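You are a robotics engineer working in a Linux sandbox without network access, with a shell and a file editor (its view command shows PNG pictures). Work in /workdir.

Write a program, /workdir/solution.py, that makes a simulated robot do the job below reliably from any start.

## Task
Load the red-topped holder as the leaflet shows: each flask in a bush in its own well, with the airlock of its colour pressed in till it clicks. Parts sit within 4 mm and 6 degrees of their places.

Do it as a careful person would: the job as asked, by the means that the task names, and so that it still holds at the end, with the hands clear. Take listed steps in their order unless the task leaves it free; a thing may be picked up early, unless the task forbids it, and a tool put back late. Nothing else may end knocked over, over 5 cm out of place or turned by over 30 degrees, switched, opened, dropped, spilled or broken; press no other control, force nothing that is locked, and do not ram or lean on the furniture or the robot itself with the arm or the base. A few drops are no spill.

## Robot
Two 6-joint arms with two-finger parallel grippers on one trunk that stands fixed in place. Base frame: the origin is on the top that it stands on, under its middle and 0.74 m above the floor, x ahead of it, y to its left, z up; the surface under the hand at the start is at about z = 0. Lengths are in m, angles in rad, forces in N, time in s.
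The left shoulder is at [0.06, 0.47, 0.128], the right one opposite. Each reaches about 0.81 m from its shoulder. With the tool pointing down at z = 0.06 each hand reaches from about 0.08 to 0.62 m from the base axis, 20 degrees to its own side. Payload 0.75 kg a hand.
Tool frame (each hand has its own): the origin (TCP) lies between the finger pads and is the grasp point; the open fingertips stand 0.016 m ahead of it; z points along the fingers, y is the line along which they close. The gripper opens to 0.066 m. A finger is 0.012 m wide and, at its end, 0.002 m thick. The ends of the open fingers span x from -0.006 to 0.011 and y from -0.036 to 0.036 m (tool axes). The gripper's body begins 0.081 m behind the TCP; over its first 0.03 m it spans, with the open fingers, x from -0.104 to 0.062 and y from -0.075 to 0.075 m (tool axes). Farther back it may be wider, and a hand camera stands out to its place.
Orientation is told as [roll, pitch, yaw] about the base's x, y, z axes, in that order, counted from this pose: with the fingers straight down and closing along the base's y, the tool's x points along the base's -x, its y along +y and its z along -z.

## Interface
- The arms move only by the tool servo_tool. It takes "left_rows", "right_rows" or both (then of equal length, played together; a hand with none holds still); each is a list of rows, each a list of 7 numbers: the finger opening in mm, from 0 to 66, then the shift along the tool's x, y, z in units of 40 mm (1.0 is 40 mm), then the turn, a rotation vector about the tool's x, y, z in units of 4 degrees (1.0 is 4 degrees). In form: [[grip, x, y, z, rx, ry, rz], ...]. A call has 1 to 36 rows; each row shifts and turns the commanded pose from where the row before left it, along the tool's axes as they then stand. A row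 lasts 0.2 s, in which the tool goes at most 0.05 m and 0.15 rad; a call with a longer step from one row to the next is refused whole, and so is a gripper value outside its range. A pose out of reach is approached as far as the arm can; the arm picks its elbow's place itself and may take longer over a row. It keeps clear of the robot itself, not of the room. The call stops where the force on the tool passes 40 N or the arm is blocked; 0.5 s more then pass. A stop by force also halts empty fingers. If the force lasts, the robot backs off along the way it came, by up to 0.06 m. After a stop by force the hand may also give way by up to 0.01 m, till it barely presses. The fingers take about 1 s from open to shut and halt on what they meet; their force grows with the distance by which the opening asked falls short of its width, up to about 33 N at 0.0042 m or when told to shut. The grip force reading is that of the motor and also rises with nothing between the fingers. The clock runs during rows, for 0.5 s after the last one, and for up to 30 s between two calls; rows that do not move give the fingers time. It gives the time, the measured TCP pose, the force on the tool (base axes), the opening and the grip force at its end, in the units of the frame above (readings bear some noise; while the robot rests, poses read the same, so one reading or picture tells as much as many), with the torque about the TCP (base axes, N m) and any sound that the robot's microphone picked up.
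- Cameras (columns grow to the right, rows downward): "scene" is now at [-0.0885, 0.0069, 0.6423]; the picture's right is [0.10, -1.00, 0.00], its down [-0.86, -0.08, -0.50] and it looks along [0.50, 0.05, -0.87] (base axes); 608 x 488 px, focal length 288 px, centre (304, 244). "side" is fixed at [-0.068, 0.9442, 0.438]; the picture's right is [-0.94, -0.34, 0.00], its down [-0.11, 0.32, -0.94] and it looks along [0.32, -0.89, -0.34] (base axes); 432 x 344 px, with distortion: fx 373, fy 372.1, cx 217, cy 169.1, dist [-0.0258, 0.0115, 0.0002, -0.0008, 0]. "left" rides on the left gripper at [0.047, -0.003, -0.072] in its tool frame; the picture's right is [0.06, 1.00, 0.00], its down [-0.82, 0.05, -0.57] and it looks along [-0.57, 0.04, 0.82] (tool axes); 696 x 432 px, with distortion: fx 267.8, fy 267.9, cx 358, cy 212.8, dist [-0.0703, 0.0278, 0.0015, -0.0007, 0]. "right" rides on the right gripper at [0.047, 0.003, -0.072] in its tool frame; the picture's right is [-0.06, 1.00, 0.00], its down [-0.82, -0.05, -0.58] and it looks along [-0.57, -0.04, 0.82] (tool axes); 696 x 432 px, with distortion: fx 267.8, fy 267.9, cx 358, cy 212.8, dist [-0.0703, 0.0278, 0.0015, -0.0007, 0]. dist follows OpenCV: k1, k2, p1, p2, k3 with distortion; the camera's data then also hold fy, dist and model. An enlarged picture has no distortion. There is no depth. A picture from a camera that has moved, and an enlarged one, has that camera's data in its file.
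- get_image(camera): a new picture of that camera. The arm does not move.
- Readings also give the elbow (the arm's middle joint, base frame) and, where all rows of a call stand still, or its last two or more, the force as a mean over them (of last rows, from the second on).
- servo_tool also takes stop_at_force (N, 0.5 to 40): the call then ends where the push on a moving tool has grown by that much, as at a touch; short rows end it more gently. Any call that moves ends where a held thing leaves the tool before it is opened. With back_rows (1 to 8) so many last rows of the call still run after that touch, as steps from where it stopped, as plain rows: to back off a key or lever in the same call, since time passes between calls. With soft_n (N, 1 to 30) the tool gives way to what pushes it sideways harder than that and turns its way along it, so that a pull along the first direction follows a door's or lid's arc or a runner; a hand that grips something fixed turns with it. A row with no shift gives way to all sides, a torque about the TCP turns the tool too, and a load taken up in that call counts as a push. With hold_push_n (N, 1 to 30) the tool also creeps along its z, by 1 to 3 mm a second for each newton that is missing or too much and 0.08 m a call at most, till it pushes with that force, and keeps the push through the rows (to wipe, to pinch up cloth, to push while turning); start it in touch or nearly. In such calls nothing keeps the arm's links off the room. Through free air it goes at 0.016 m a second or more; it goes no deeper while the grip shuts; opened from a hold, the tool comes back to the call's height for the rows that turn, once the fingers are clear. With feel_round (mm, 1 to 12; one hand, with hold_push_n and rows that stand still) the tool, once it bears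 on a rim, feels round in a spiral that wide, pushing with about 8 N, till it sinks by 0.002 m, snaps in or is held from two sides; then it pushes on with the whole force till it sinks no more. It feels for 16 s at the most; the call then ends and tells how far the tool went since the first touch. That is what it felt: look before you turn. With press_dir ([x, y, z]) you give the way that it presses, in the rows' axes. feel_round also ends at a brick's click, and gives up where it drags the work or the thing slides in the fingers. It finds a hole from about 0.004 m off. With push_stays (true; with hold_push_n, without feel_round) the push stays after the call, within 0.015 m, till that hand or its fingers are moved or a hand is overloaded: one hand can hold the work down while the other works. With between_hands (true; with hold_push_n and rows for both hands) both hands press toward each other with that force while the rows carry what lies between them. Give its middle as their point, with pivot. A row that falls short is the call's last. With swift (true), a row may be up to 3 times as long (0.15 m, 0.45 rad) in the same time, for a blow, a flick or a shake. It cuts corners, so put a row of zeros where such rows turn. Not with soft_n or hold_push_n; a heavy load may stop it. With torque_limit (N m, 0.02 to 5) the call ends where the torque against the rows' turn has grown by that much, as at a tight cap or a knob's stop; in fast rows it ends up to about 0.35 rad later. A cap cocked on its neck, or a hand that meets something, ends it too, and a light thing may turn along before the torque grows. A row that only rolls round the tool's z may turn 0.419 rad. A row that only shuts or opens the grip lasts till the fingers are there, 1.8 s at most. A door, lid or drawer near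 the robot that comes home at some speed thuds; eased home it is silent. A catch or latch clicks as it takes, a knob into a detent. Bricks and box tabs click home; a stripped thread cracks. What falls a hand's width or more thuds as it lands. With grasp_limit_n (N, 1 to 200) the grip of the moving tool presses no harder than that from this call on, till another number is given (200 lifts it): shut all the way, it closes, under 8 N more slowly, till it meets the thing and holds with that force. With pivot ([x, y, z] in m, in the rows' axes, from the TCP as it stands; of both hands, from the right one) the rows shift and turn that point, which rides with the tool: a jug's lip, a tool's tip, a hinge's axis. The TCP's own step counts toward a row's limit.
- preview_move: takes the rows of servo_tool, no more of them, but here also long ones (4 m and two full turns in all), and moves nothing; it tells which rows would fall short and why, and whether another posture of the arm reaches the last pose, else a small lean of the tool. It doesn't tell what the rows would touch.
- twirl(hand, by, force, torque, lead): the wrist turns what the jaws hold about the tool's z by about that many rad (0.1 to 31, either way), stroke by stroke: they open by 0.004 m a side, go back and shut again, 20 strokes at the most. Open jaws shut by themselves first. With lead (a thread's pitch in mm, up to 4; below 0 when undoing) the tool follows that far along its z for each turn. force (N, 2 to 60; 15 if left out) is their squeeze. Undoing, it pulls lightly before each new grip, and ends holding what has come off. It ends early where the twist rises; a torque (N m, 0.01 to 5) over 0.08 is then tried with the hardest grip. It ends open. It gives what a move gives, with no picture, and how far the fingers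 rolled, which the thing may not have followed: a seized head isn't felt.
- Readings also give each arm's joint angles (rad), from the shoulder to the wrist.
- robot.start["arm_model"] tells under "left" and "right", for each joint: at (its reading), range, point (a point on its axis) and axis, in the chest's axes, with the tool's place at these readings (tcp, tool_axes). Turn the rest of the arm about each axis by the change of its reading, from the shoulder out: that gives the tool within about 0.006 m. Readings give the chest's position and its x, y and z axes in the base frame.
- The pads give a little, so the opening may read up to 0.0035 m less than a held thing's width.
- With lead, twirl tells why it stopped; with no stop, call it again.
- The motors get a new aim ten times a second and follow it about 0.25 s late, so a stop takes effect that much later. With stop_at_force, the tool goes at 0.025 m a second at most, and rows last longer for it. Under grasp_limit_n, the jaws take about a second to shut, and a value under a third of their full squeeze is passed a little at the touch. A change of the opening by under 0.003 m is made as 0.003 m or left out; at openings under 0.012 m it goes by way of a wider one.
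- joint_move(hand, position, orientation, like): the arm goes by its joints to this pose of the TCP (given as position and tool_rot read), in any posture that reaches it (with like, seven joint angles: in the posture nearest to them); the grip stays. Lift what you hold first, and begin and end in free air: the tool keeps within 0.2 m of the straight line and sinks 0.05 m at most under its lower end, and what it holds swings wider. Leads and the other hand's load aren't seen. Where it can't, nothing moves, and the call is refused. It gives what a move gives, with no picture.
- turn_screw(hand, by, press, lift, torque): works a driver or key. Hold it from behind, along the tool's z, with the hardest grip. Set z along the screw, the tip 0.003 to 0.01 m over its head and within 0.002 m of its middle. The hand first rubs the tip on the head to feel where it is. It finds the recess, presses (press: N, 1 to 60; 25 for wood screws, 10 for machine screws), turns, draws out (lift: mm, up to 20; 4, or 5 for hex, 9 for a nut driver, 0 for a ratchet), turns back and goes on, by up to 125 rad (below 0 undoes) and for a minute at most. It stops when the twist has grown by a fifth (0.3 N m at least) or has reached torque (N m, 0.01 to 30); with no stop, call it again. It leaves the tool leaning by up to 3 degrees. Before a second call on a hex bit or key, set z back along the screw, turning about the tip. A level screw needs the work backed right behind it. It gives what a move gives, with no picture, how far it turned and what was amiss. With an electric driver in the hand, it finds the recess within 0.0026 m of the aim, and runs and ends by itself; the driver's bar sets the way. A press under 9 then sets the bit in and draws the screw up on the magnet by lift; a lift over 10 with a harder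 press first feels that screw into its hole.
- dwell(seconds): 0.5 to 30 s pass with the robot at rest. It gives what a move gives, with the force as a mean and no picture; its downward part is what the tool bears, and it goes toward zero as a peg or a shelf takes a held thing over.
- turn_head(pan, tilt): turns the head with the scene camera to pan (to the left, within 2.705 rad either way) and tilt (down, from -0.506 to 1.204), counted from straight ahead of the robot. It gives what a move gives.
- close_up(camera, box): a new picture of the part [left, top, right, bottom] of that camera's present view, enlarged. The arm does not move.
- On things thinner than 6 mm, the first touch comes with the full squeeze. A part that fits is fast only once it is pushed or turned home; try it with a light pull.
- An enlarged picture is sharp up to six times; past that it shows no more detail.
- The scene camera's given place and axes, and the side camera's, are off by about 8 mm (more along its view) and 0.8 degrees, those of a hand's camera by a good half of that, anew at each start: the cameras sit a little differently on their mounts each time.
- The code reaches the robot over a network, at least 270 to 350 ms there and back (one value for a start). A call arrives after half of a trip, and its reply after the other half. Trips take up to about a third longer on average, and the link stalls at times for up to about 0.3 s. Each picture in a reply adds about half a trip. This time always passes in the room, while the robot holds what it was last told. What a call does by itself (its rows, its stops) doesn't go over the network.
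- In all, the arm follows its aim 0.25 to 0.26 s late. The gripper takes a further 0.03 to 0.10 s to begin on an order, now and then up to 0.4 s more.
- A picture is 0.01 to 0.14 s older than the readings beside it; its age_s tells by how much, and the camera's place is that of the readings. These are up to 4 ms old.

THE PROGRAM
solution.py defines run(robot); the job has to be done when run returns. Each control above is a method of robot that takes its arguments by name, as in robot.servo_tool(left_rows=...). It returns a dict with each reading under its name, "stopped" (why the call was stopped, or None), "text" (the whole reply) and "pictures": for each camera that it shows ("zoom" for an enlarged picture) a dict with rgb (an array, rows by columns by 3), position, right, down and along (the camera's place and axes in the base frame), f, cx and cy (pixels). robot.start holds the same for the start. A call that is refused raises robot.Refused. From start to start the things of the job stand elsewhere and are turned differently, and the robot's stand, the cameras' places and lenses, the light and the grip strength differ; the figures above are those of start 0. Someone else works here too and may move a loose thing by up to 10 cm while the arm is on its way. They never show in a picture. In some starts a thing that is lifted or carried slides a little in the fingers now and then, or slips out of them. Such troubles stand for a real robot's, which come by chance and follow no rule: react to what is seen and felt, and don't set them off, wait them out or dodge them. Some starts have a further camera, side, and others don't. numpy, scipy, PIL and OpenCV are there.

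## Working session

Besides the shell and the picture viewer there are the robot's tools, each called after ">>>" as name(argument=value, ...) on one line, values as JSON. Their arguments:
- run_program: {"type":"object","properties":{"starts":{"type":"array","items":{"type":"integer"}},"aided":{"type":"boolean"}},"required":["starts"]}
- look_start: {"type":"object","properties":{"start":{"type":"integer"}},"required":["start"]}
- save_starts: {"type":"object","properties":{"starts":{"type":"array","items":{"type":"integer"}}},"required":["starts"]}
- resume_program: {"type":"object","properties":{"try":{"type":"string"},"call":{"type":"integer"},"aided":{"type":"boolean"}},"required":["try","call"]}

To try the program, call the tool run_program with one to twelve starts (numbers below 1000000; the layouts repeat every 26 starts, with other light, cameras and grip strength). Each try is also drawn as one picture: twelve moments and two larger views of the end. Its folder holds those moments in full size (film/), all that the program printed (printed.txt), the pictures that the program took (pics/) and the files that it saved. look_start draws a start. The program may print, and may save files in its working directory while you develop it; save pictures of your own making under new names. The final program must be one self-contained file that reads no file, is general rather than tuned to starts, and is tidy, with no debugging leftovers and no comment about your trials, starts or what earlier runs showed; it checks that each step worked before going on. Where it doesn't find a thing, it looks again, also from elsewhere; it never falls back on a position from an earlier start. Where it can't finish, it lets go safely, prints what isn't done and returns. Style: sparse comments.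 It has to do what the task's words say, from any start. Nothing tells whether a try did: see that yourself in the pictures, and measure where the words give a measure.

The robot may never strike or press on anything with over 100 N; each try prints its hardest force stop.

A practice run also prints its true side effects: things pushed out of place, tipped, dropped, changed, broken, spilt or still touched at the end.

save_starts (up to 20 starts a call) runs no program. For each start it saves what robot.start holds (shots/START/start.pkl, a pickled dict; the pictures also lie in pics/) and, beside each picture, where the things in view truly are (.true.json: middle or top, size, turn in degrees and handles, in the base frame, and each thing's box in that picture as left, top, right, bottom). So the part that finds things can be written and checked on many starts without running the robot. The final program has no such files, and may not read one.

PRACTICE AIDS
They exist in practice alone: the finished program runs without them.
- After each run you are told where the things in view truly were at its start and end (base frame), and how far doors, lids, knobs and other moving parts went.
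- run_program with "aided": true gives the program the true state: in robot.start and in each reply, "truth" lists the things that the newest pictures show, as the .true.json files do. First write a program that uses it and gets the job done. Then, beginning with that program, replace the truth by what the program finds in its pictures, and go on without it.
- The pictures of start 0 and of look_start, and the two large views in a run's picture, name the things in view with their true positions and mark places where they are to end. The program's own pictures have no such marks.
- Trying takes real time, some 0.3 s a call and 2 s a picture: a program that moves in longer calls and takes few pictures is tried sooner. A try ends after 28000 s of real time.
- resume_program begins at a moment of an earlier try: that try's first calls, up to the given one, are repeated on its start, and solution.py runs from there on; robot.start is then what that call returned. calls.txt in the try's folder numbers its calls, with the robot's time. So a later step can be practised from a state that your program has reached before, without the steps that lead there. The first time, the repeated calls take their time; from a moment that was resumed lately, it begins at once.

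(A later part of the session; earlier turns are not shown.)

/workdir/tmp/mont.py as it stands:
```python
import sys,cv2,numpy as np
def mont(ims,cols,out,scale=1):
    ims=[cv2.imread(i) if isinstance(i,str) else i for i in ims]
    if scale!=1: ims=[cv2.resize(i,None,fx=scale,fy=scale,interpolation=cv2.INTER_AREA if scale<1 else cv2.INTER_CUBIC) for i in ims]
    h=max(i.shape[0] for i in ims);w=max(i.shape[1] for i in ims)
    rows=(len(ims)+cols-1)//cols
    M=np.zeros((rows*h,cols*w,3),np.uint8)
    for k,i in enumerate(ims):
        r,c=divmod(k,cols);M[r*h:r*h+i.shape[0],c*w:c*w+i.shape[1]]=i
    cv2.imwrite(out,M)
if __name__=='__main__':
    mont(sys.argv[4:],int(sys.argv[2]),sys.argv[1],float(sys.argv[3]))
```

View /workdir/tmp/a.png

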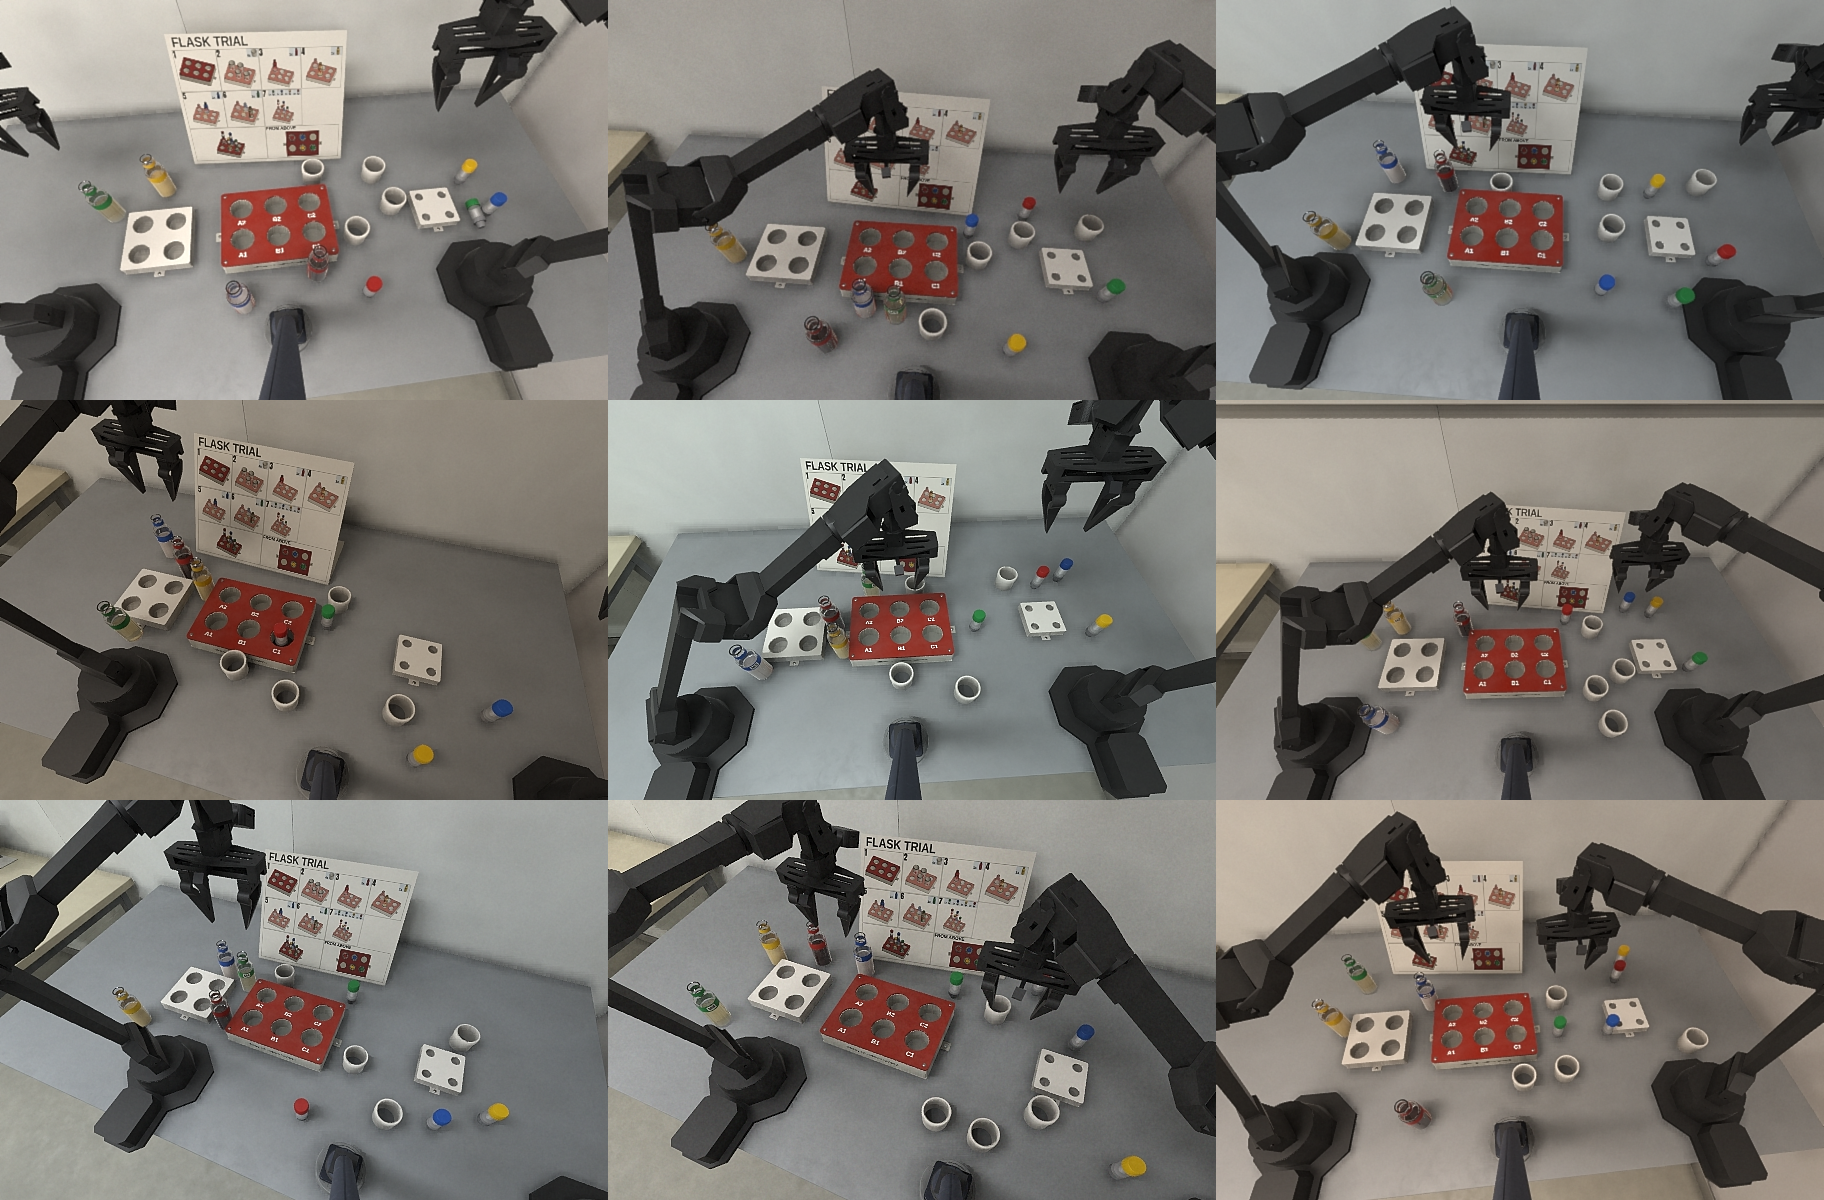

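```bash
cd /workdir; python3 -c "
import json,glob,pickle
for s in range(40):
    T={}
    for f in glob.glob(f'shots/{s}/pics/*.true.json'):
        for t in json.load(open(f))['things']:
            T[(t['name'],tuple(t['centre']))]=t
    for k,t in T.items():
        if t['tilt'] or abs(t['foot_top_z'][0])>0.0005 or set(t)-{'name','centre','size','yaw','tilt','foot_top_z','box'}: print(s,t)
    if len([k for k in T if k[0]!='leaflet'])!=12: print(s,len(T))
"
python3 -c "
import sys;sys.path.insert(0,'tmp')
from mont import *
mont([cv2.imread(f'shots/{i}/pics/000_scene.png')[:400] for i in range(10,19)],3,'tmp/a.png')
mont([cv2.imread(f'shots/{i}/pics/000_scene.png')[:400] for i in range(19,28)],3,'tmp/b.png')
"
cat > solution.py <<'E'
import numpy as np
def run(robot):
    print([a for a in dir(robot) if not a.startswith('__')])
    r=robot.close_up(camera='scene',box=[155,20,355,170]);print(r['text']); print({k:(v if k!='rgb' else v.shape) for k,v in r['pictures']['zoom'].items()})
    r=robot.close_up(camera='scene',box=[165,40,265,120])
    r=robot.close_up(camera='scene',box=[250,35,350,115])
    r=robot.close_up(camera='scene',box=[180,85,280,165])
    r=robot.close_up(camera='scene',box=[250,85,350,165])
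    r=robot.close_up(camera='scene',box=[210,170,350,290])
    r=robot.close_up(camera='scene',box=[400,150,520,240])
    r=robot.close_up(camera='scene',box=[70,140,200,280])
    r=robot.close_up(camera='scene',box=[320,150,420,250])
    r=robot.close_up(camera='side',box=[0,150,200,320])
    r=robot.servo_tool(left_rows=[[66,0,0,-0.5,0,0,0]]*2)
    print(r['text'],list(r),list(r['pictures']))
    r=robot.get_image(camera='left')
    print(r['text'],list(r),list(r['pictures']))
    r=robot.preview_move(left_rows=[[66,-20,0,-0.5,0,0,0]]*2)
    print(r)
E
```

```text
1 {'name': 'green topped airlock', 'centre': [0.231, -0.516, 0.015], 'size': [0.032, 0.032, 0.079], 'yaw': 88.0, 'tilt': 89, 'foot_top_z': [-0.008, 0.038]}
4 {'name': 'green banded flask', 'centre': [0.19, 0.541, 0.065], 'size': [0.046, 0.046, 0.128], 'yaw': -148.0, 'tilt': 4, 'foot_top_z': [-0.001, 0.132]}
4 {'name': 'red topped airlock', 'centre': [0.265, 0.167, 0.046], 'size': [0.032, 0.032, 0.079], 'yaw': -58.0, 'tilt': 0, 'foot_top_z': [0.006, 0.085]}
10 {'name': 'yellow banded flask', 'centre': [0.272, 0.414, 0.066], 'size': [0.046, 0.046, 0.128], 'yaw': 9.0, 'tilt': 6, 'foot_top_z': [-0.001, 0.132], 'box': [340, -9, 401, 51]}
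12 {'name': 'red topped airlock', 'centre': [0.135, -0.531, 0.056], 'size': [0.032, 0.032, 0.079], 'yaw': 14.0, 'tilt': 0, 'foot_top_z': [0.016, 0.095]}
13 {'name': 'red banded flask', 'centre': [0.199, 0.275, 0.066], 'size': [0.046, 0.046, 0.128], 'yaw': -47.0, 'tilt': 6, 'foot_top_z': [-0.001, 0.133], 'box': [617, -18, 729, 41]}
14 {'name': 'blue topped airlock', 'centre': [0.428, -0.372, 0.015], 'size': [0.032, 0.032, 0.079], 'yaw': -95.0, 'tilt': 89, 'foot_top_z': [-0.004, 0.035], 'box': [-2, 137, 46, 195]}
20 {'name': 'red topped airlock', 'centre': [0.358, -0.075, 0.046], 'size': [0.032, 0.032, 0.079], 'yaw': 39.0, 'tilt': 0, 'foot_top_z': [0.006, 0.085], 'box': [158, 64, 222, 115]}
20 {'name': 'green topped airlock', 'centre': [0.418, -0.402, 0.015], 'size': [0.032, 0.032, 0.079], 'yaw': 97.0, 'tilt': 89, 'foot_top_z': [-0.004, 0.035]}
21 {'name': 'green topped airlock', 'centre': [0.204, -0.453, 0.015], 'size': [0.032, 0.032, 0.079], 'yaw': 92.0, 'tilt': 89, 'foot_top_z': [-0.007, 0.038]}
22 {'name': 'red banded flask', 'centre': [0.266, 0.067, 0.07], 'size': [0.046, 0.046, 0.128], 'yaw': -97.0, 'tilt': 0, 'foot_top_z': [0.006, 0.134], 'box': [348, -9, 420, 40]}
22 {'name': 'blue banded flask', 'centre': [0.307, 0.355, 0.05], 'size': [0.046, 0.046, 0.128], 'yaw': -27.0, 'tilt': 61, 'foot_top_z': [-0.01, 0.109], 'box': [602, 46, 721, 118]}
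27 {'name': 'green topped airlock', 'centre': [0.231, -0.516, 0.015], 'size': [0.032, 0.032, 0.079], 'yaw': 88.0, 'tilt': 89, 'foot_top_z': [-0.008, 0.038]}
30 {'name': 'green banded flask', 'centre': [0.19, 0.541, 0.065], 'size': [0.046, 0.046, 0.128], 'yaw': -148.0, 'tilt': 4, 'foot_top_z': [-0.001, 0.132]}
30 {'name': 'red topped airlock', 'centre': [0.265, 0.167, 0.046], 'size': [0.032, 0.032, 0.079], 'yaw': -58.0, 'tilt': 0, 'foot_top_z': [0.006, 0.085], 'box': [-16, -19, 4, -10]}
36 {'name': 'yellow banded flask', 'centre': [0.272, 0.414, 0.066], 'size': [0.046, 0.046, 0.128], 'yaw': 9.0, 'tilt': 6, 'foot_top_z': [-0.001, 0.132], 'box': [341, -9, 377, 3]}
38 {'name': 'red topped airlock', 'centre': [0.135, -0.531, 0.056], 'size': [0.032, 0.032, 0.079], 'yaw': 14.0, 'tilt': 0, 'foot_top_z': [0.016, 0.095]}
39 {'name': 'red banded flask', 'centre': [0.198, 0.275, 0.066], 'size': [0.046, 0.046, 0.128], 'yaw': -47.0, 'tilt': 6, 'foot_top_z': [-0.001, 0.133]}
```

>>> run_program(starts=[1], aided=true)

```text
start 1: the program ran to its end; ended at 7 s after 13 calls; force stops 0; side effects: none; picture: runs/003_start1/film.png
truly, at the start (base frame, m): well bush middle [0.214, -0.19, 0.025], turned 10.0 degrees; red banded flask middle [0.126, -0.081, 0.064], turned 143.0 degrees; well bush middle [0.406, -0.109, 0.025], turned -12.0 degrees; yellow banded flask middle [0.413, 0.289, 0.064], turned 31.0 degrees; well bush middle [0.288, -0.302, 0.025], turned 152.0 degrees; blue banded flask middle [0.073, 0.093, 0.064], turned 128.0 degrees; well bush middle [0.395, -0.274, 0.025], turned 106.0 degrees; green banded flask middle [0.348, 0.414, 0.064], turned 169.0 degrees; red topped airlock middle [0.063, -0.191, 0.04], turned -17.0 degrees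; yellow topped airlock middle [0.345, -0.512, 0.04], turned -15.0 degrees; blue topped airlock middle [0.237, -0.544, 0.04], turned -163.0 degrees; green topped airlock middle [0.231, -0.516, 0.015], turned 88.0 degrees
truly, at the end (base frame, m): well bush middle [0.214, -0.19, 0.025], turned 10.0 degrees; red banded flask middle [0.126, -0.081, 0.064], turned 143.0 degrees; well bush middle [0.406, -0.109, 0.025], turned -12.0 degrees; yellow banded flask middle [0.413, 0.289, 0.064], turned 31.0 degrees; well bush middle [0.288, -0.302, 0.025], turned 152.0 degrees; blue banded flask middle [0.073, 0.093, 0.064], turned 128.0 degrees; well bush middle [0.395, -0.274, 0.025], turned 106.0 degrees; green banded flask middle [0.348, 0.414, 0.064], turned 169.0 degrees; red topped airlock middle [0.063, -0.191, 0.04], turned -17.0 degrees; yellow topped airlock middle [0.345, -0.512, 0.04], turned -15.0 degrees; blue topped airlock middle [0.237, -0.544, 0.04], turned -163.0 degrees; green topped airlock middle [0.231, -0.516, 0.015], turned 88.0 degrees
'left_grasp_force', 'left_joint angles', 'left_elbow', 'right_position', 'right_tool_rot', 'right_ft_force', 'right_ft_torque', 'right_gripper_width', 'right_grasp_force', 'right_joint angles', 'right_elbow', "left joints allow a turn about the tool's z of", 'chest position', 'chest axes', 'head pan, tilt', 'truth', 'pictures'] []
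taken ['stopped', 'text', 'taken', 'truth', 'pictures'] ['left']
{'stopped': None, 'text': 'left hand would fall short: row 1, 2 (row 1: the arm is stretched; short by 0.624 m and 0.0 rad; no clear posture reaches the last pose from here)', 'left hand would fall short': 'row 1, 2 (row 1: the arm is stretched; short by 0.624 m and 0.0 rad; no clear posture reaches the last pose from here)', 'truth': [{'name': 'well bush', 'centre': [0.214, -0.19, 0.025], 'size': [0.06, 0.06, 0.05], 'yaw': 10.0, 'tilt': 0, 'foot_top_z': [0.0, 0.05]}, {'name': 'red banded flask', 'centre': [0.126, -0.081, 0.064], 'size': [0.046, 0.046, 0.128], 'yaw': 143.0, 'tilt': 0, 'foot_top_z': [0.0, 0.128]}, {'name': 'well bush', 'centre': [0.406, -0.109, 0.025], 'size': [0.06, 0.06, 0.05], 'yaw': -12.0, 'tilt': 0, 'foot_top_z': [0.0, 0.05]}, {'name': 'yellow banded flask', 'centre': [0.413, 0.289, 0.064], 'size': [0.046, 0.046, 0.128], 'yaw': 31.0, 'tilt': 0, 'foot_top_z': [0.0, 0.128]}, {'name': 'well bush', 'centre': [0.288, -0.302, 0.025], 'size': [0.06, 0.06, 0.05], 'yaw': 152.0, 'tilt': 0, 'foot_top_z': [0.0, 0.05]}, {'name': 'blue banded flask', 'centre': [0.073, 0.093, 0.064], 'size': [0.046, 0.046, 0.128], 'yaw': 128.0, 'tilt': 0, 'foot_top_z': [0.0, 0.128]}, {'name': 'well bush', 'centre': [0.395, -0.274, 0.025], 'size': [0.06, 0.06, 0.05], 'yaw': 106.0, 'tilt': 0, 'foot_top_z': [0.0, 0.05]}, {'name': 'green banded flask', 'centre': [0.348, 0.414, 0.064], 'size': [0.046, 0.046, 0.128], 'yaw': 169.0, 'tilt': 0, 'foot_top_z': [0.0, 0.128]}, {'name': 'red topped airlock', 'centre': [0.063, -0.191, 0.04], 'size': [0.032, 0.032, 0.079], 'yaw': -17.0, 'tilt': 0, 'foot_top_z': [0.0, 0.079]}, {'name': 'yellow topped airlock', 'centre': [0.345, -0.512, 0.04], 'size': [0.032, 0.032, 0.079], 'yaw': -15.0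, 'tilt': 0, 'foot_top_z': [0.0, 0.079]}, {'name': 'blue topped airlock', 'centre': [0.237, -0.544, 0.04], 'size': [0.032, 0.032, 0.079], 'yaw': -163.0, 'tilt': 0, 'foot_top_z': [0.0, 0.079]}, {'name': 'green topped airlock', 'centre': [0.231, -0.516, 0.015], 'size': [0.032, 0.032, 0.079], 'yaw': 88.0, 'tilt': 89, 'foot_top_z': [-0.008, 0.038]}], 'pictures': {}}
```

View /workdir/tmp/a.png

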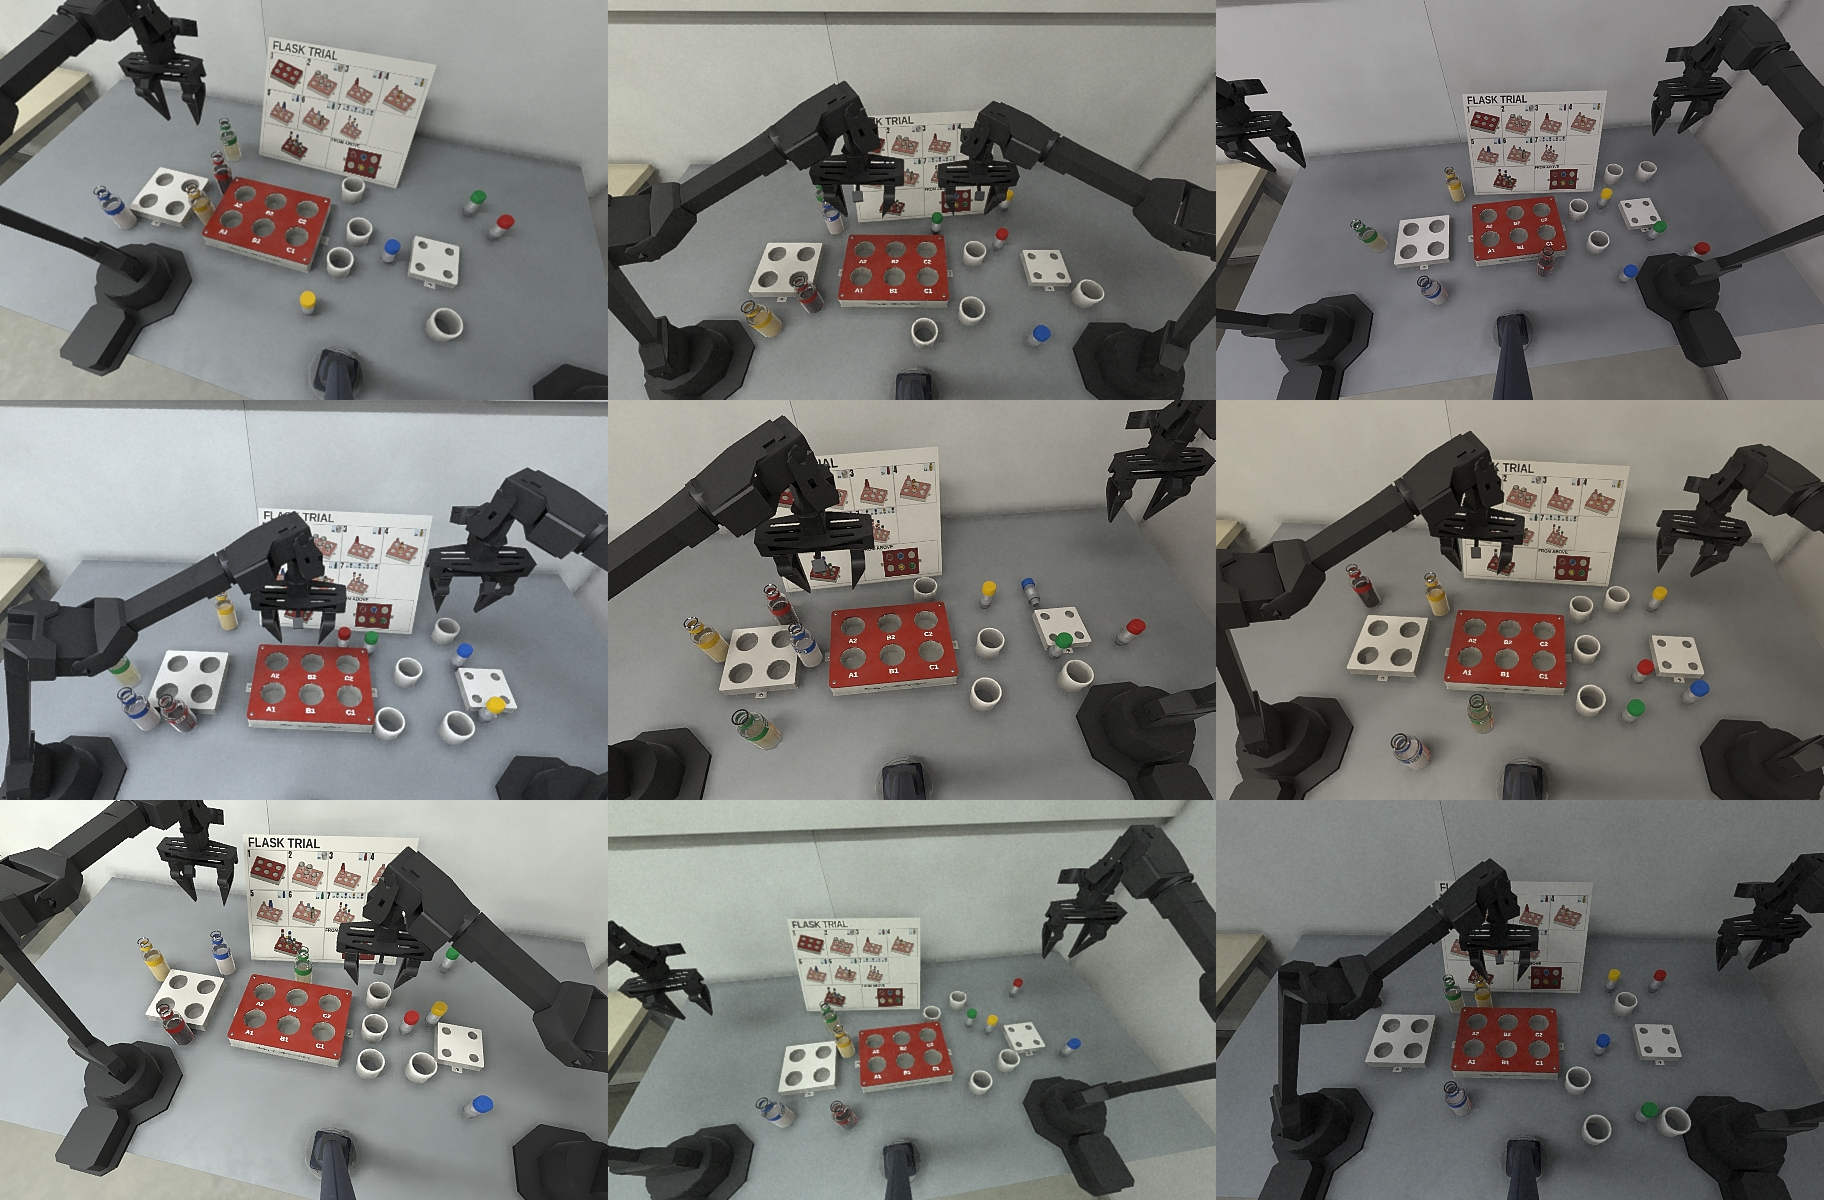

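View /workdir/tmp/b.png

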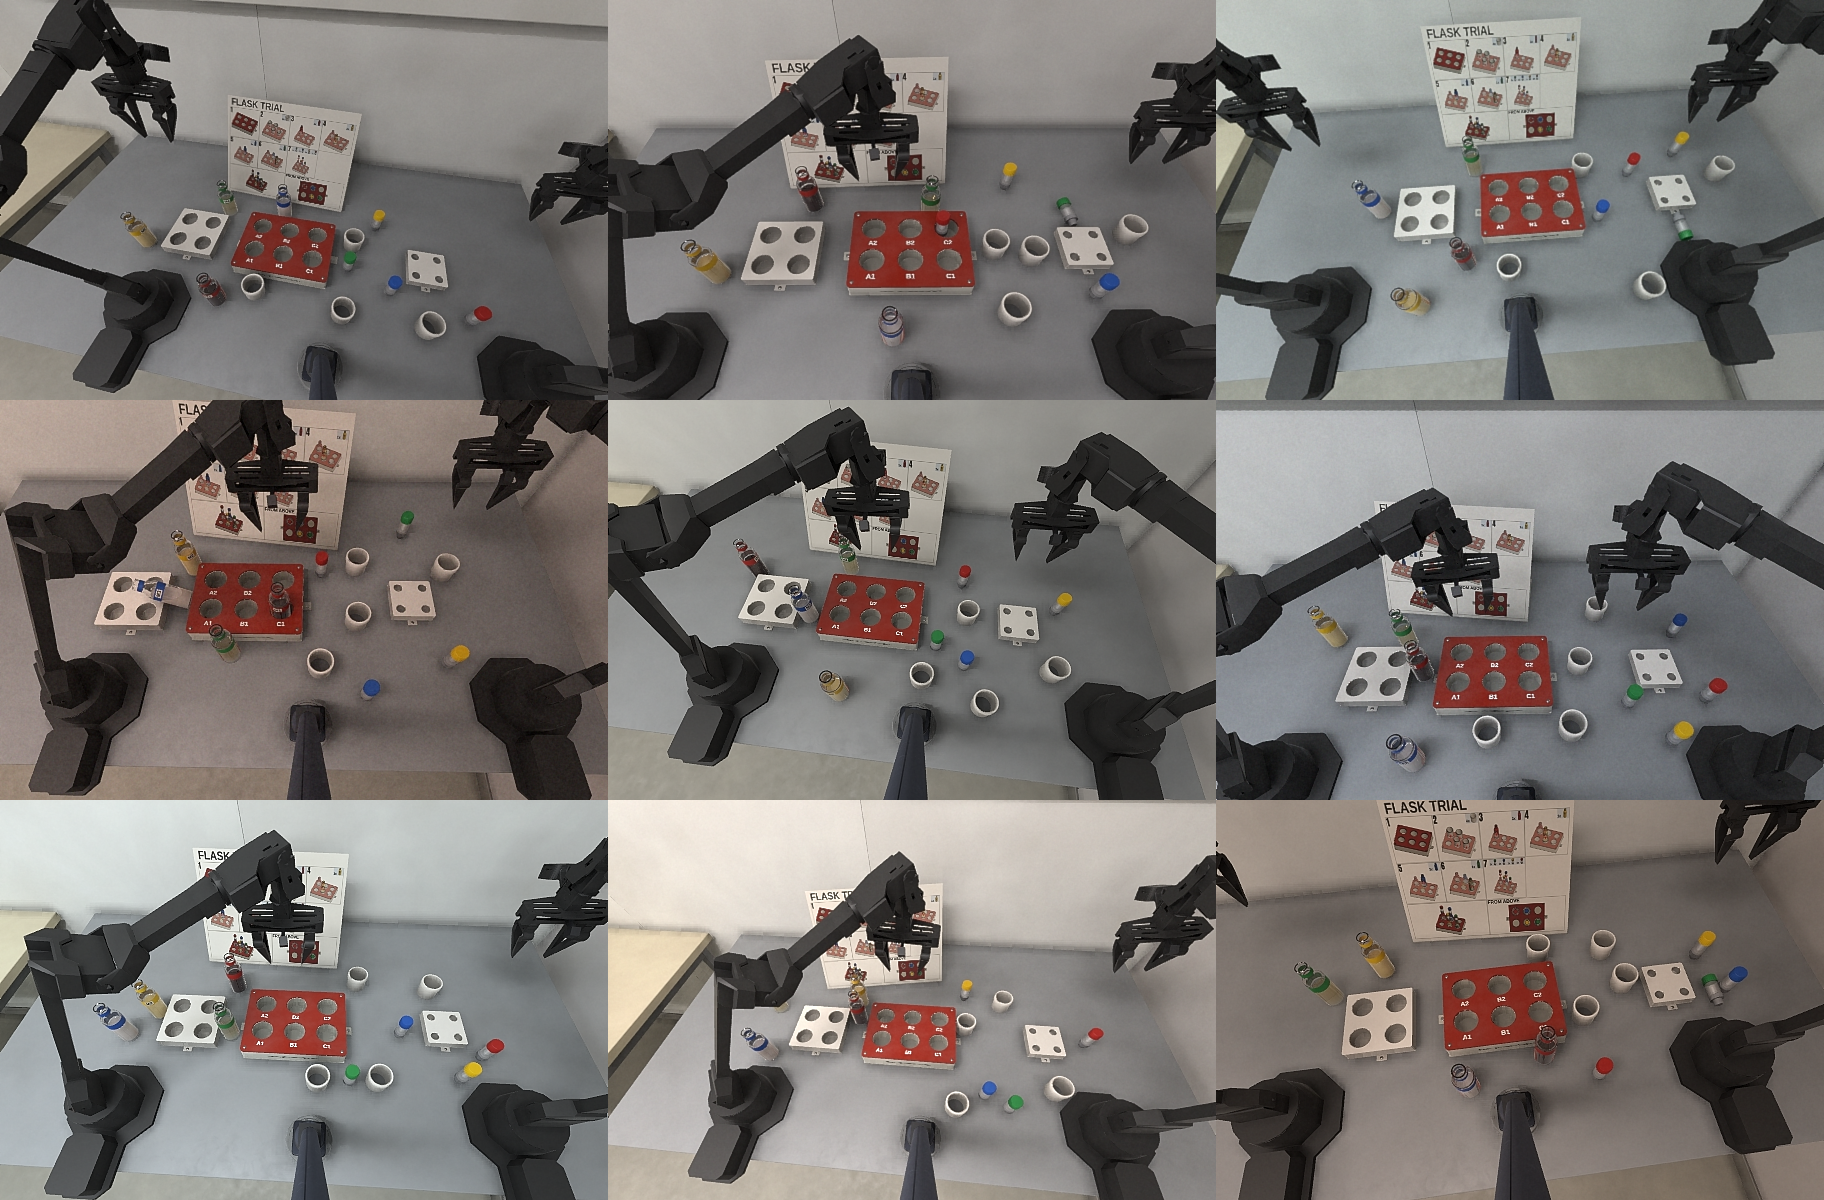

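```bash
cd /workdir; ls -R runs/003_start1; cat runs/003_start1/calls.txt; cut -c1-600 runs/003_start1/printed.txt; python3 -c "
import sys,glob;sys.path.insert(0,'tmp')
from mont import *
f=sorted(glob.glob('runs/003_start1/pics/*zoom*.png'));print(f,[cv2.imread(i).shape for i in f])
mont(f[1:5],2,'tmp/a.png');mont(f[5:9],2,'tmp/b.png')
"
```

```text
runs/003_start1:
calls.txt
film
film.png
pics
printed.txt
solution.py

runs/003_start1/film:
00_0s.png
01_0s.png
02_0s.png
03_6s.png
04_6s.png
05_6s.png
06_6s.png
07_6s.png
08_6s.png
09_7s.png
10_7s.png
11_7s.png

runs/003_start1/pics:
000_left.json
000_left.png
000_right.json
000_right.png
000_scene.json
000_scene.png
000_side.json
000_side.png
001_zoom.json
001_zoom.png
002_zoom.json
002_zoom.png
003_zoom.json
003_zoom.png
004_zoom.json
004_zoom.png
005_zoom.json
005_zoom.png
006_zoom.json
006_zoom.png
007_zoom.json
007_zoom.png
008_zoom.json
008_zoom.png
009_zoom.json
009_zoom.png
010_zoom.json
010_zoom.png
013_left.json
013_left.png
1 0.2 s close_up
2 0.7 s close_up
3 1.1 s close_up
4 1.6 s close_up
5 2.0 s close_up
6 2.5 s close_up
7 3.0 s close_up
8 3.4 s close_up
9 3.9 s close_up
10 4.3 s close_up
11 5.7 s servo_tool
12 6.0 s get_image
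13 6.5 s preview_move
['Refused', '_answer', '_n', 'start']
3.04 times; it has an f, cx and cy of its own
{'position': array([-0.0944, -0.009 ,  0.6374]), 'right': array([-0.1355, -0.9908,  0.    ]), 'down': array([-0.892 ,  0.122 , -0.4353]), 'along': array([ 0.4313, -0.059 , -0.9003]), 'f': 876.4, 'cx': 453.0, 'cy': 697.0, 'age_s': 0.02, 'rgb': (488, 608, 3)}
t: 5.7
left_position: [0.3957, 0.4705, 0.2392]
left_tool_rot: [0.0, 0.019, -0.002]
left_ft_force: [-2.6, -0.1, -2.9]
left_ft_torque: [0.04, -0.08, 0.0]
left_gripper_width: 0.066
left_grasp_force: 0.1
left_joint angles: [-0.002, -0.066, 0.0, 1.611, 0.0, 1.616, -0.003]
left_elbow: [0.0999, 0.4703, 0.4309]
right_position: [0.2717, -0.319, 0.3416]
right_tool_rot: [-0.007, 0.007, 0.0]
right_ft_force: [0.3, 0.1, 1.0]
right_ft_torque: [0.0, -0.01, 0.0]
right_gripper_width: 0.066
right_grasp_force: 0.1
right_joint angles: [0.621, -0.255, 0.0, 1.457, -0.002, 1.95, 0.62]
right_elbow: [0.0451, -0.4799, 0.4331]
left joints allow a turn about the tool's z of: [2.967, -2.967]
chest position: [-0.0, 0.0002, 0.128]
chest axes: [[1.0, 0.0, 0.0], [0.0, 1.0, 0.0], [0.0, 0.0, 1.0]]
head pan, tilt: [-0.136, 1.121] ['stopped', 'text', 't', 'left_position', 'left_tool_rot', 'left_ft_force', 'left_ft_torque', 'left_gripper_width', 'left_grasp_force', 'left_joint angles', 'left_elbow', 'right_position', 'right_tool_rot', 'right_ft_force', 'right_ft_torque', 'right_gripper_width', 'right_grasp_force', 'right_joint angles', 'right_elbow', "left joints allow a turn about the tool's z of", 'chest position', 'chest axes', 'head pan, tilt', 'truth', 'pictures'] []
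taken ['stopped', 'text', 'taken', 'truth', 'pictures'] ['left']
{'stopped': None, 'text': 'left hand would fall short: row 1, 2 (row 1: the arm is stretched; short by 0.624 m and 0.0 rad; no clear posture reaches the last pose from here)', 'left hand would fall short': 'row 1, 2 (row 1: the arm is stretched; short by 0.624 m and 0.0 rad; no clear posture reaches the last pose from here)', 'truth': [{'name': 'well bush', 'centre': [0.214, -0.19, 0.025], 'size': [0.06, 0.06, 0.05], 'yaw': 10.0, 'tilt': 0, 'foot_top_z': [0.0, 0.05]}, {'name': 'red banded flask', 'centre': [0.126, -0.081, 0.064], 'size': [0.046, 0.046, 0.128], 'yaw': 143.0, 'tilt': 0, 'foot_to
['runs/003_start1/pics/001_zoom.png', 'runs/003_start1/pics/002_zoom.png', 'runs/003_start1/pics/003_zoom.png', 'runs/003_start1/pics/004_zoom.png', 'runs/003_start1/pics/005_zoom.png', 'runs/003_start1/pics/006_zoom.png', 'runs/003_start1/pics/007_zoom.png', 'runs/003_start1/pics/008_zoom.png', 'runs/003_start1/pics/009_zoom.png', 'runs/003_start1/pics/010_zoom.png'] [(488, 608, 3), (488, 608, 3), (488, 608, 3), (488, 608, 3), (488, 608, 3), (488, 608, 3), (488, 608, 3), (488, 608, 3), (488, 608, 3), (343, 432, 3)]
```

View /workdir/tmp/a.png

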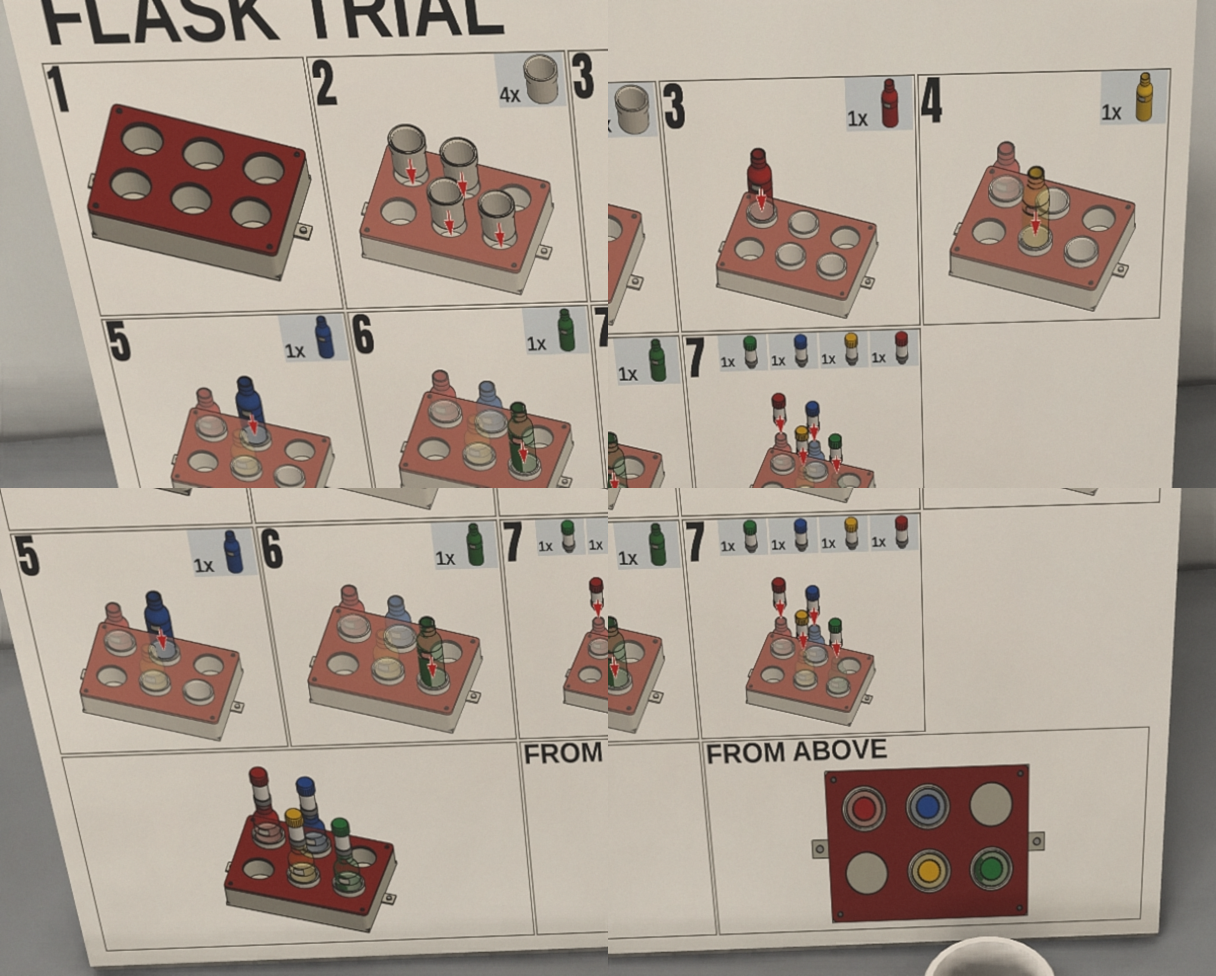

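View /workdir/tmp/b.png

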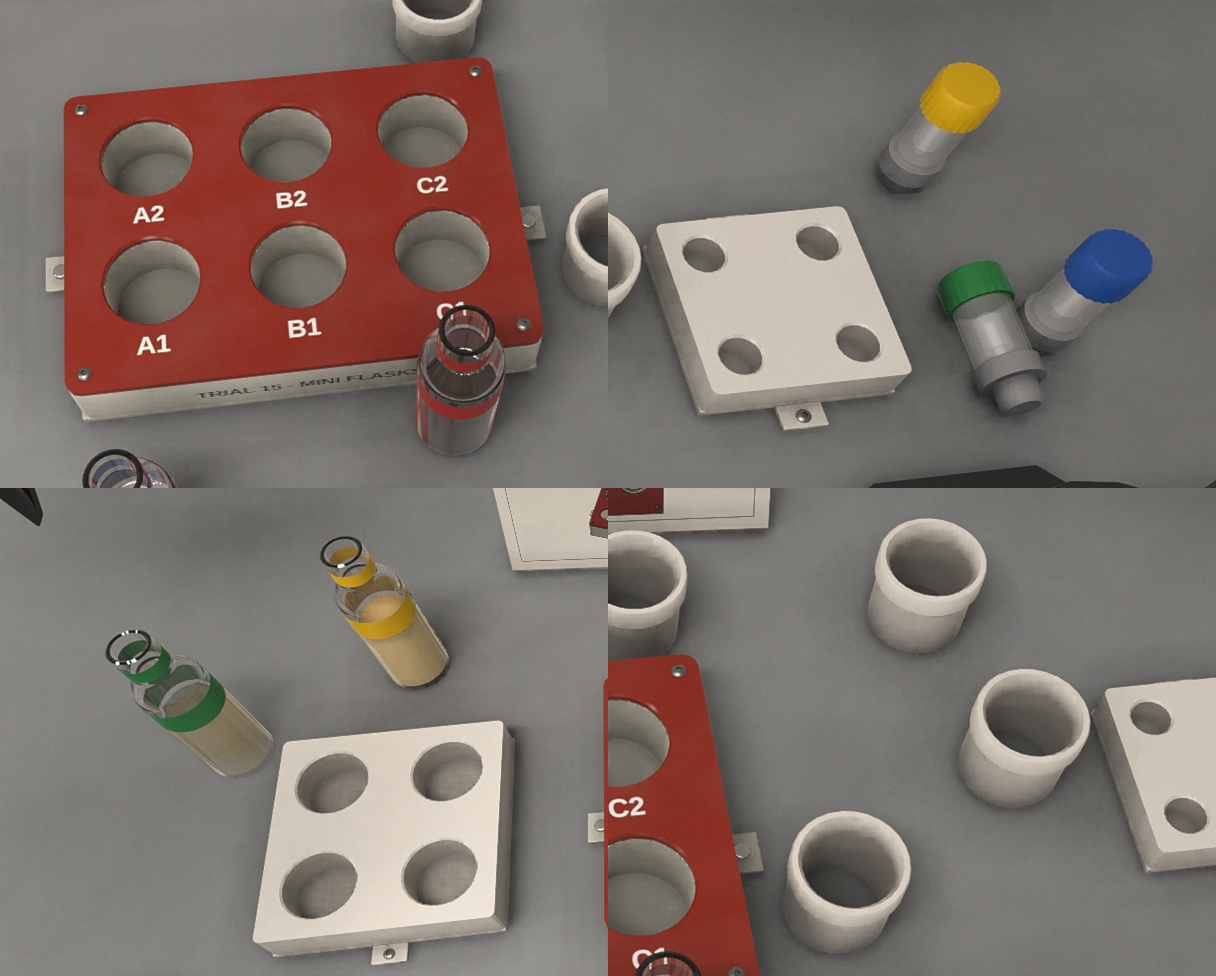

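View /workdir/runs/003_start1/film.png

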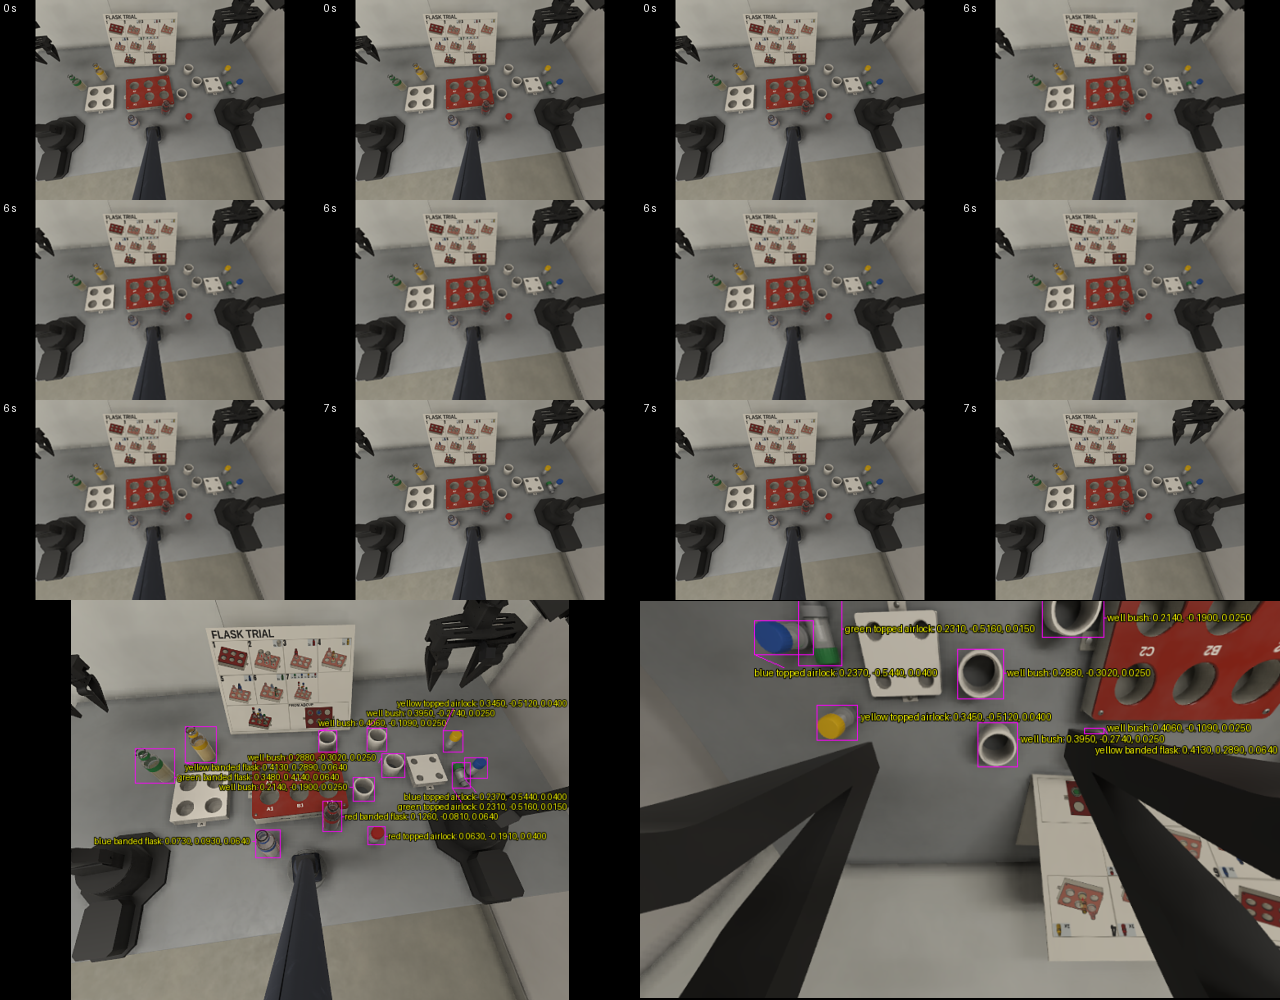

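```bash
cd /workdir; mkdir -p dev; cat > dev/base0.py <<'E'
import numpy as np, cv2, pickle, time
from scipy.spatial.transform import Rotation as Rot
R0=np.diag([-1.,1,-1])
def rz(a): c,s=np.cos(a),np.sin(a); return np.array([[c,-s,0],[s,c,0],[0,0,1.]])
def ry(a): c,s=np.cos(a),np.sin(a); return np.array([[c,0,s],[0,1.,0],[-s,0,c]])
def rx(a): c,s=np.cos(a),np.sin(a); return np.array([[1.,0,0],[0,c,-s],[0,s,c]])
SH={'left':np.array([.06,.47,.128]),'right':np.array([.06,-.47,.128])}
UP=np.array([.05955,0,.3]);L1=np.linalg.norm(UP);B0=np.arctan2(.05955,.3);L2=.3;L3=.1997
def fk(side,q):
    A=rz(q[0]);B=A@ry(q[1]);C=B@ry(q[2]);R=C@rz(q[3])@ry(q[4])@rz(q[5])
    return SH[side]+B@UP+C[:,2]*L2+R[:,2]*L3,R
def ik(side,p,R):
    w=p-R[:,2]*L3-SH[side];d=np.linalg.norm(w)
    if d>.592 or d<.12: return None
    a=np.arctan2(w[1],w[0]);el=np.arccos((d*d-L1*L1-L2*L2)/(2*L1*L2))
    b=np.arctan2(np.hypot(w[0],w[1]),w[2])-np.arctan2(L2*np.sin(el),L1+L2*np.cos(el))-B0
    c=el+B0
    M=(rz(a)@ry(b+c)).T@R
    e=np.arccos(np.clip(M[2,2],-1,1));dd=np.arctan2(M[1,2],M[0,2]);f=np.arctan2(M[2,1],-M[2,0])
    q=np.array([a,b,c,dd,e,f])
    if not(-1.75<b<1.15 and c<3.0 and e<2.12 and abs(f)<2.9 and abs(dd)<1.5): return None
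    return q
def jq(side,r):
    q=np.array(r[side+'_joint angles'])[[0,1,3,4,5,6]]
    return q*np.array([-1,1,1,-1,1,-1]) if side=='left' else q
def pose(side,r): return np.array(r[side+'_position']),Rot.from_euler('xyz',r[side+'_tool_rot']).as_matrix()@R0
def tool(head,tilt): return rz(head)@ry(-tilt)@R0
LOG=[]
class Bot:
    def __init__(s,robot):
        s.robot=robot;s.r=robot.start;s.cmd={k:pose(k,s.r) for k in SH};s.grip={k:66 for k in SH};s.n=0
    def call(s,name,**k):
        r=getattr(s.robot,name)(**k);s.n+=1
        if 'left_position' in r: s.r=r
        s.truth=r.get('truth')
        LOG.append(dict(n=s.n,name=name,args=k,wall=time.time(),cmd=dict(s.cmd),last={a:b for a,b in s.r.items() if a not in('pictures','truth')},r={a:b for a,b in r.items() if a!='pictures'}))
        return r
    def rows(s,side,poses,step=.04,turn=.13):
        p,R=s.cmd[side];rows=[]
        for p1,R1 in poses:
            rv=Rot.from_matrix(R.T@R1).as_rotvec();n=int(max(1,np.ceil(np.linalg.norm(p1-p)/step),np.ceil(np.linalg.norm(rv)/turn)))
            dp=(p1-p)/n;dR=Rot.from_rotvec(rv/n).as_matrix()
            for i in range(n):
                rows.append([float(s.grip[side]),*map(float,R.T@dp/.04),*map(float,np.degrees(rv/n)/4)]);R=R@dR
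            p=p1
        s.cmd[side]=(p,R);return rows
    def move(s,side,poses,step=.04,turn=.13,still=0,**k):
        rows=s.rows(side,poses,step,turn)+[[float(s.grip[side]),0,0,0,0,0,0]]*still
        for i in range(0,len(rows),36):
            r=s.call('servo_tool',**{side+'_rows':rows[i:i+36]},**k)
            if r['stopped']: print('STOP',r['stopped']);break
        return r
    def jmove(s,side,q1,**k):
        q0=ik(side,*s.cmd[side])
        if q0 is None:q0=jq(side,s.r)
        n=int(np.abs(q1-q0).max()/.1)+1
        return s.move(side,[fk(side,q0+(q1-q0)*(i+1)/n) for i in range(n)],**k)
    def setgrip(s,side,g,n=2,**k):
        s.grip[side]=g;return s.call('servo_tool',**{side+'_rows':[[g,0,0,0,0,0,0]]*n},**k)
    def err(s,side):
        p,R=pose(side,s.r);c,Rc=s.cmd[side]
        return np.round((p-c)*1000,1),np.round(np.degrees(Rot.from_matrix(R@Rc.T).as_rotvec()),2),s.r[side+'_ft_force']
def run(robot):
    try: main(Bot(robot))
    finally: pickle.dump(LOG,open('log.pkl','wb'))
E
cat > dev/e1.py <<'E'
def main(b):
    rng=np.random.default_rng(1)
    for x in (60,230,400):
        for y in (120,230): b.call('close_up',camera='scene',box=[x,y,x+180,y+144])
    b.call('close_up',camera='scene',box=[210,170,350,290])
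    for side in SH:
        p,R=b.cmd[side]
        b.move(side,[(np.array([.33,SH[side][1],.28]),R0)]);print(side,b.err(side))
    side='left'
    for i in range(3): b.move(side,[b.cmd[side]]);print('zero',b.err(side))
    for ax in range(3):
        for sg in (1,-1):
            for i in range(7):
                p,R=b.cmd[side];b.move(side,[(p+np.eye(3)[ax]*sg*.002,R)]);print(ax,sg,b.err(side))
    H=np.array([.28,-.01,.045])
    for side in SH:
        for g in (66,40,20,0,66):
            r=b.setgrip(side,g);print(g,r[side+'_gripper_width'],r[side+'_grasp_force']);b.call('get_image',camera=side)
        home=ik(side,*b.cmd[side]);Q=[]
        while len(Q)<24:
            R=tool(rng.uniform(-3.14,3.14),rng.uniform(-.6,.6))@rx(rng.uniform(-.4,.4))
            d=R@np.array([-np.sin(.27),0,np.cos(.27)])
            p=H-d*rng.uniform(.24,.36)-R@np.array([.047,0,-.072])+rng.uniform(-.02,.02,3)
            q=ik(side,p,R)
            if q is not None and p[2]>.21 and .15<p[0]<.36 and (p-R[:,2]*.15)[0]>.17: Q.append(q)
        Q.sort(key=lambda q:q[5])
        for q in Q:
            b.jmove(side,q,still=2);print(np.round(q,2),b.err(side));b.call('get_image',camera=side)
        b.jmove(side,home)
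    print('.'*2500)
E
cat dev/base0.py dev/e1.py > solution.py
```

```text
(no output)
```

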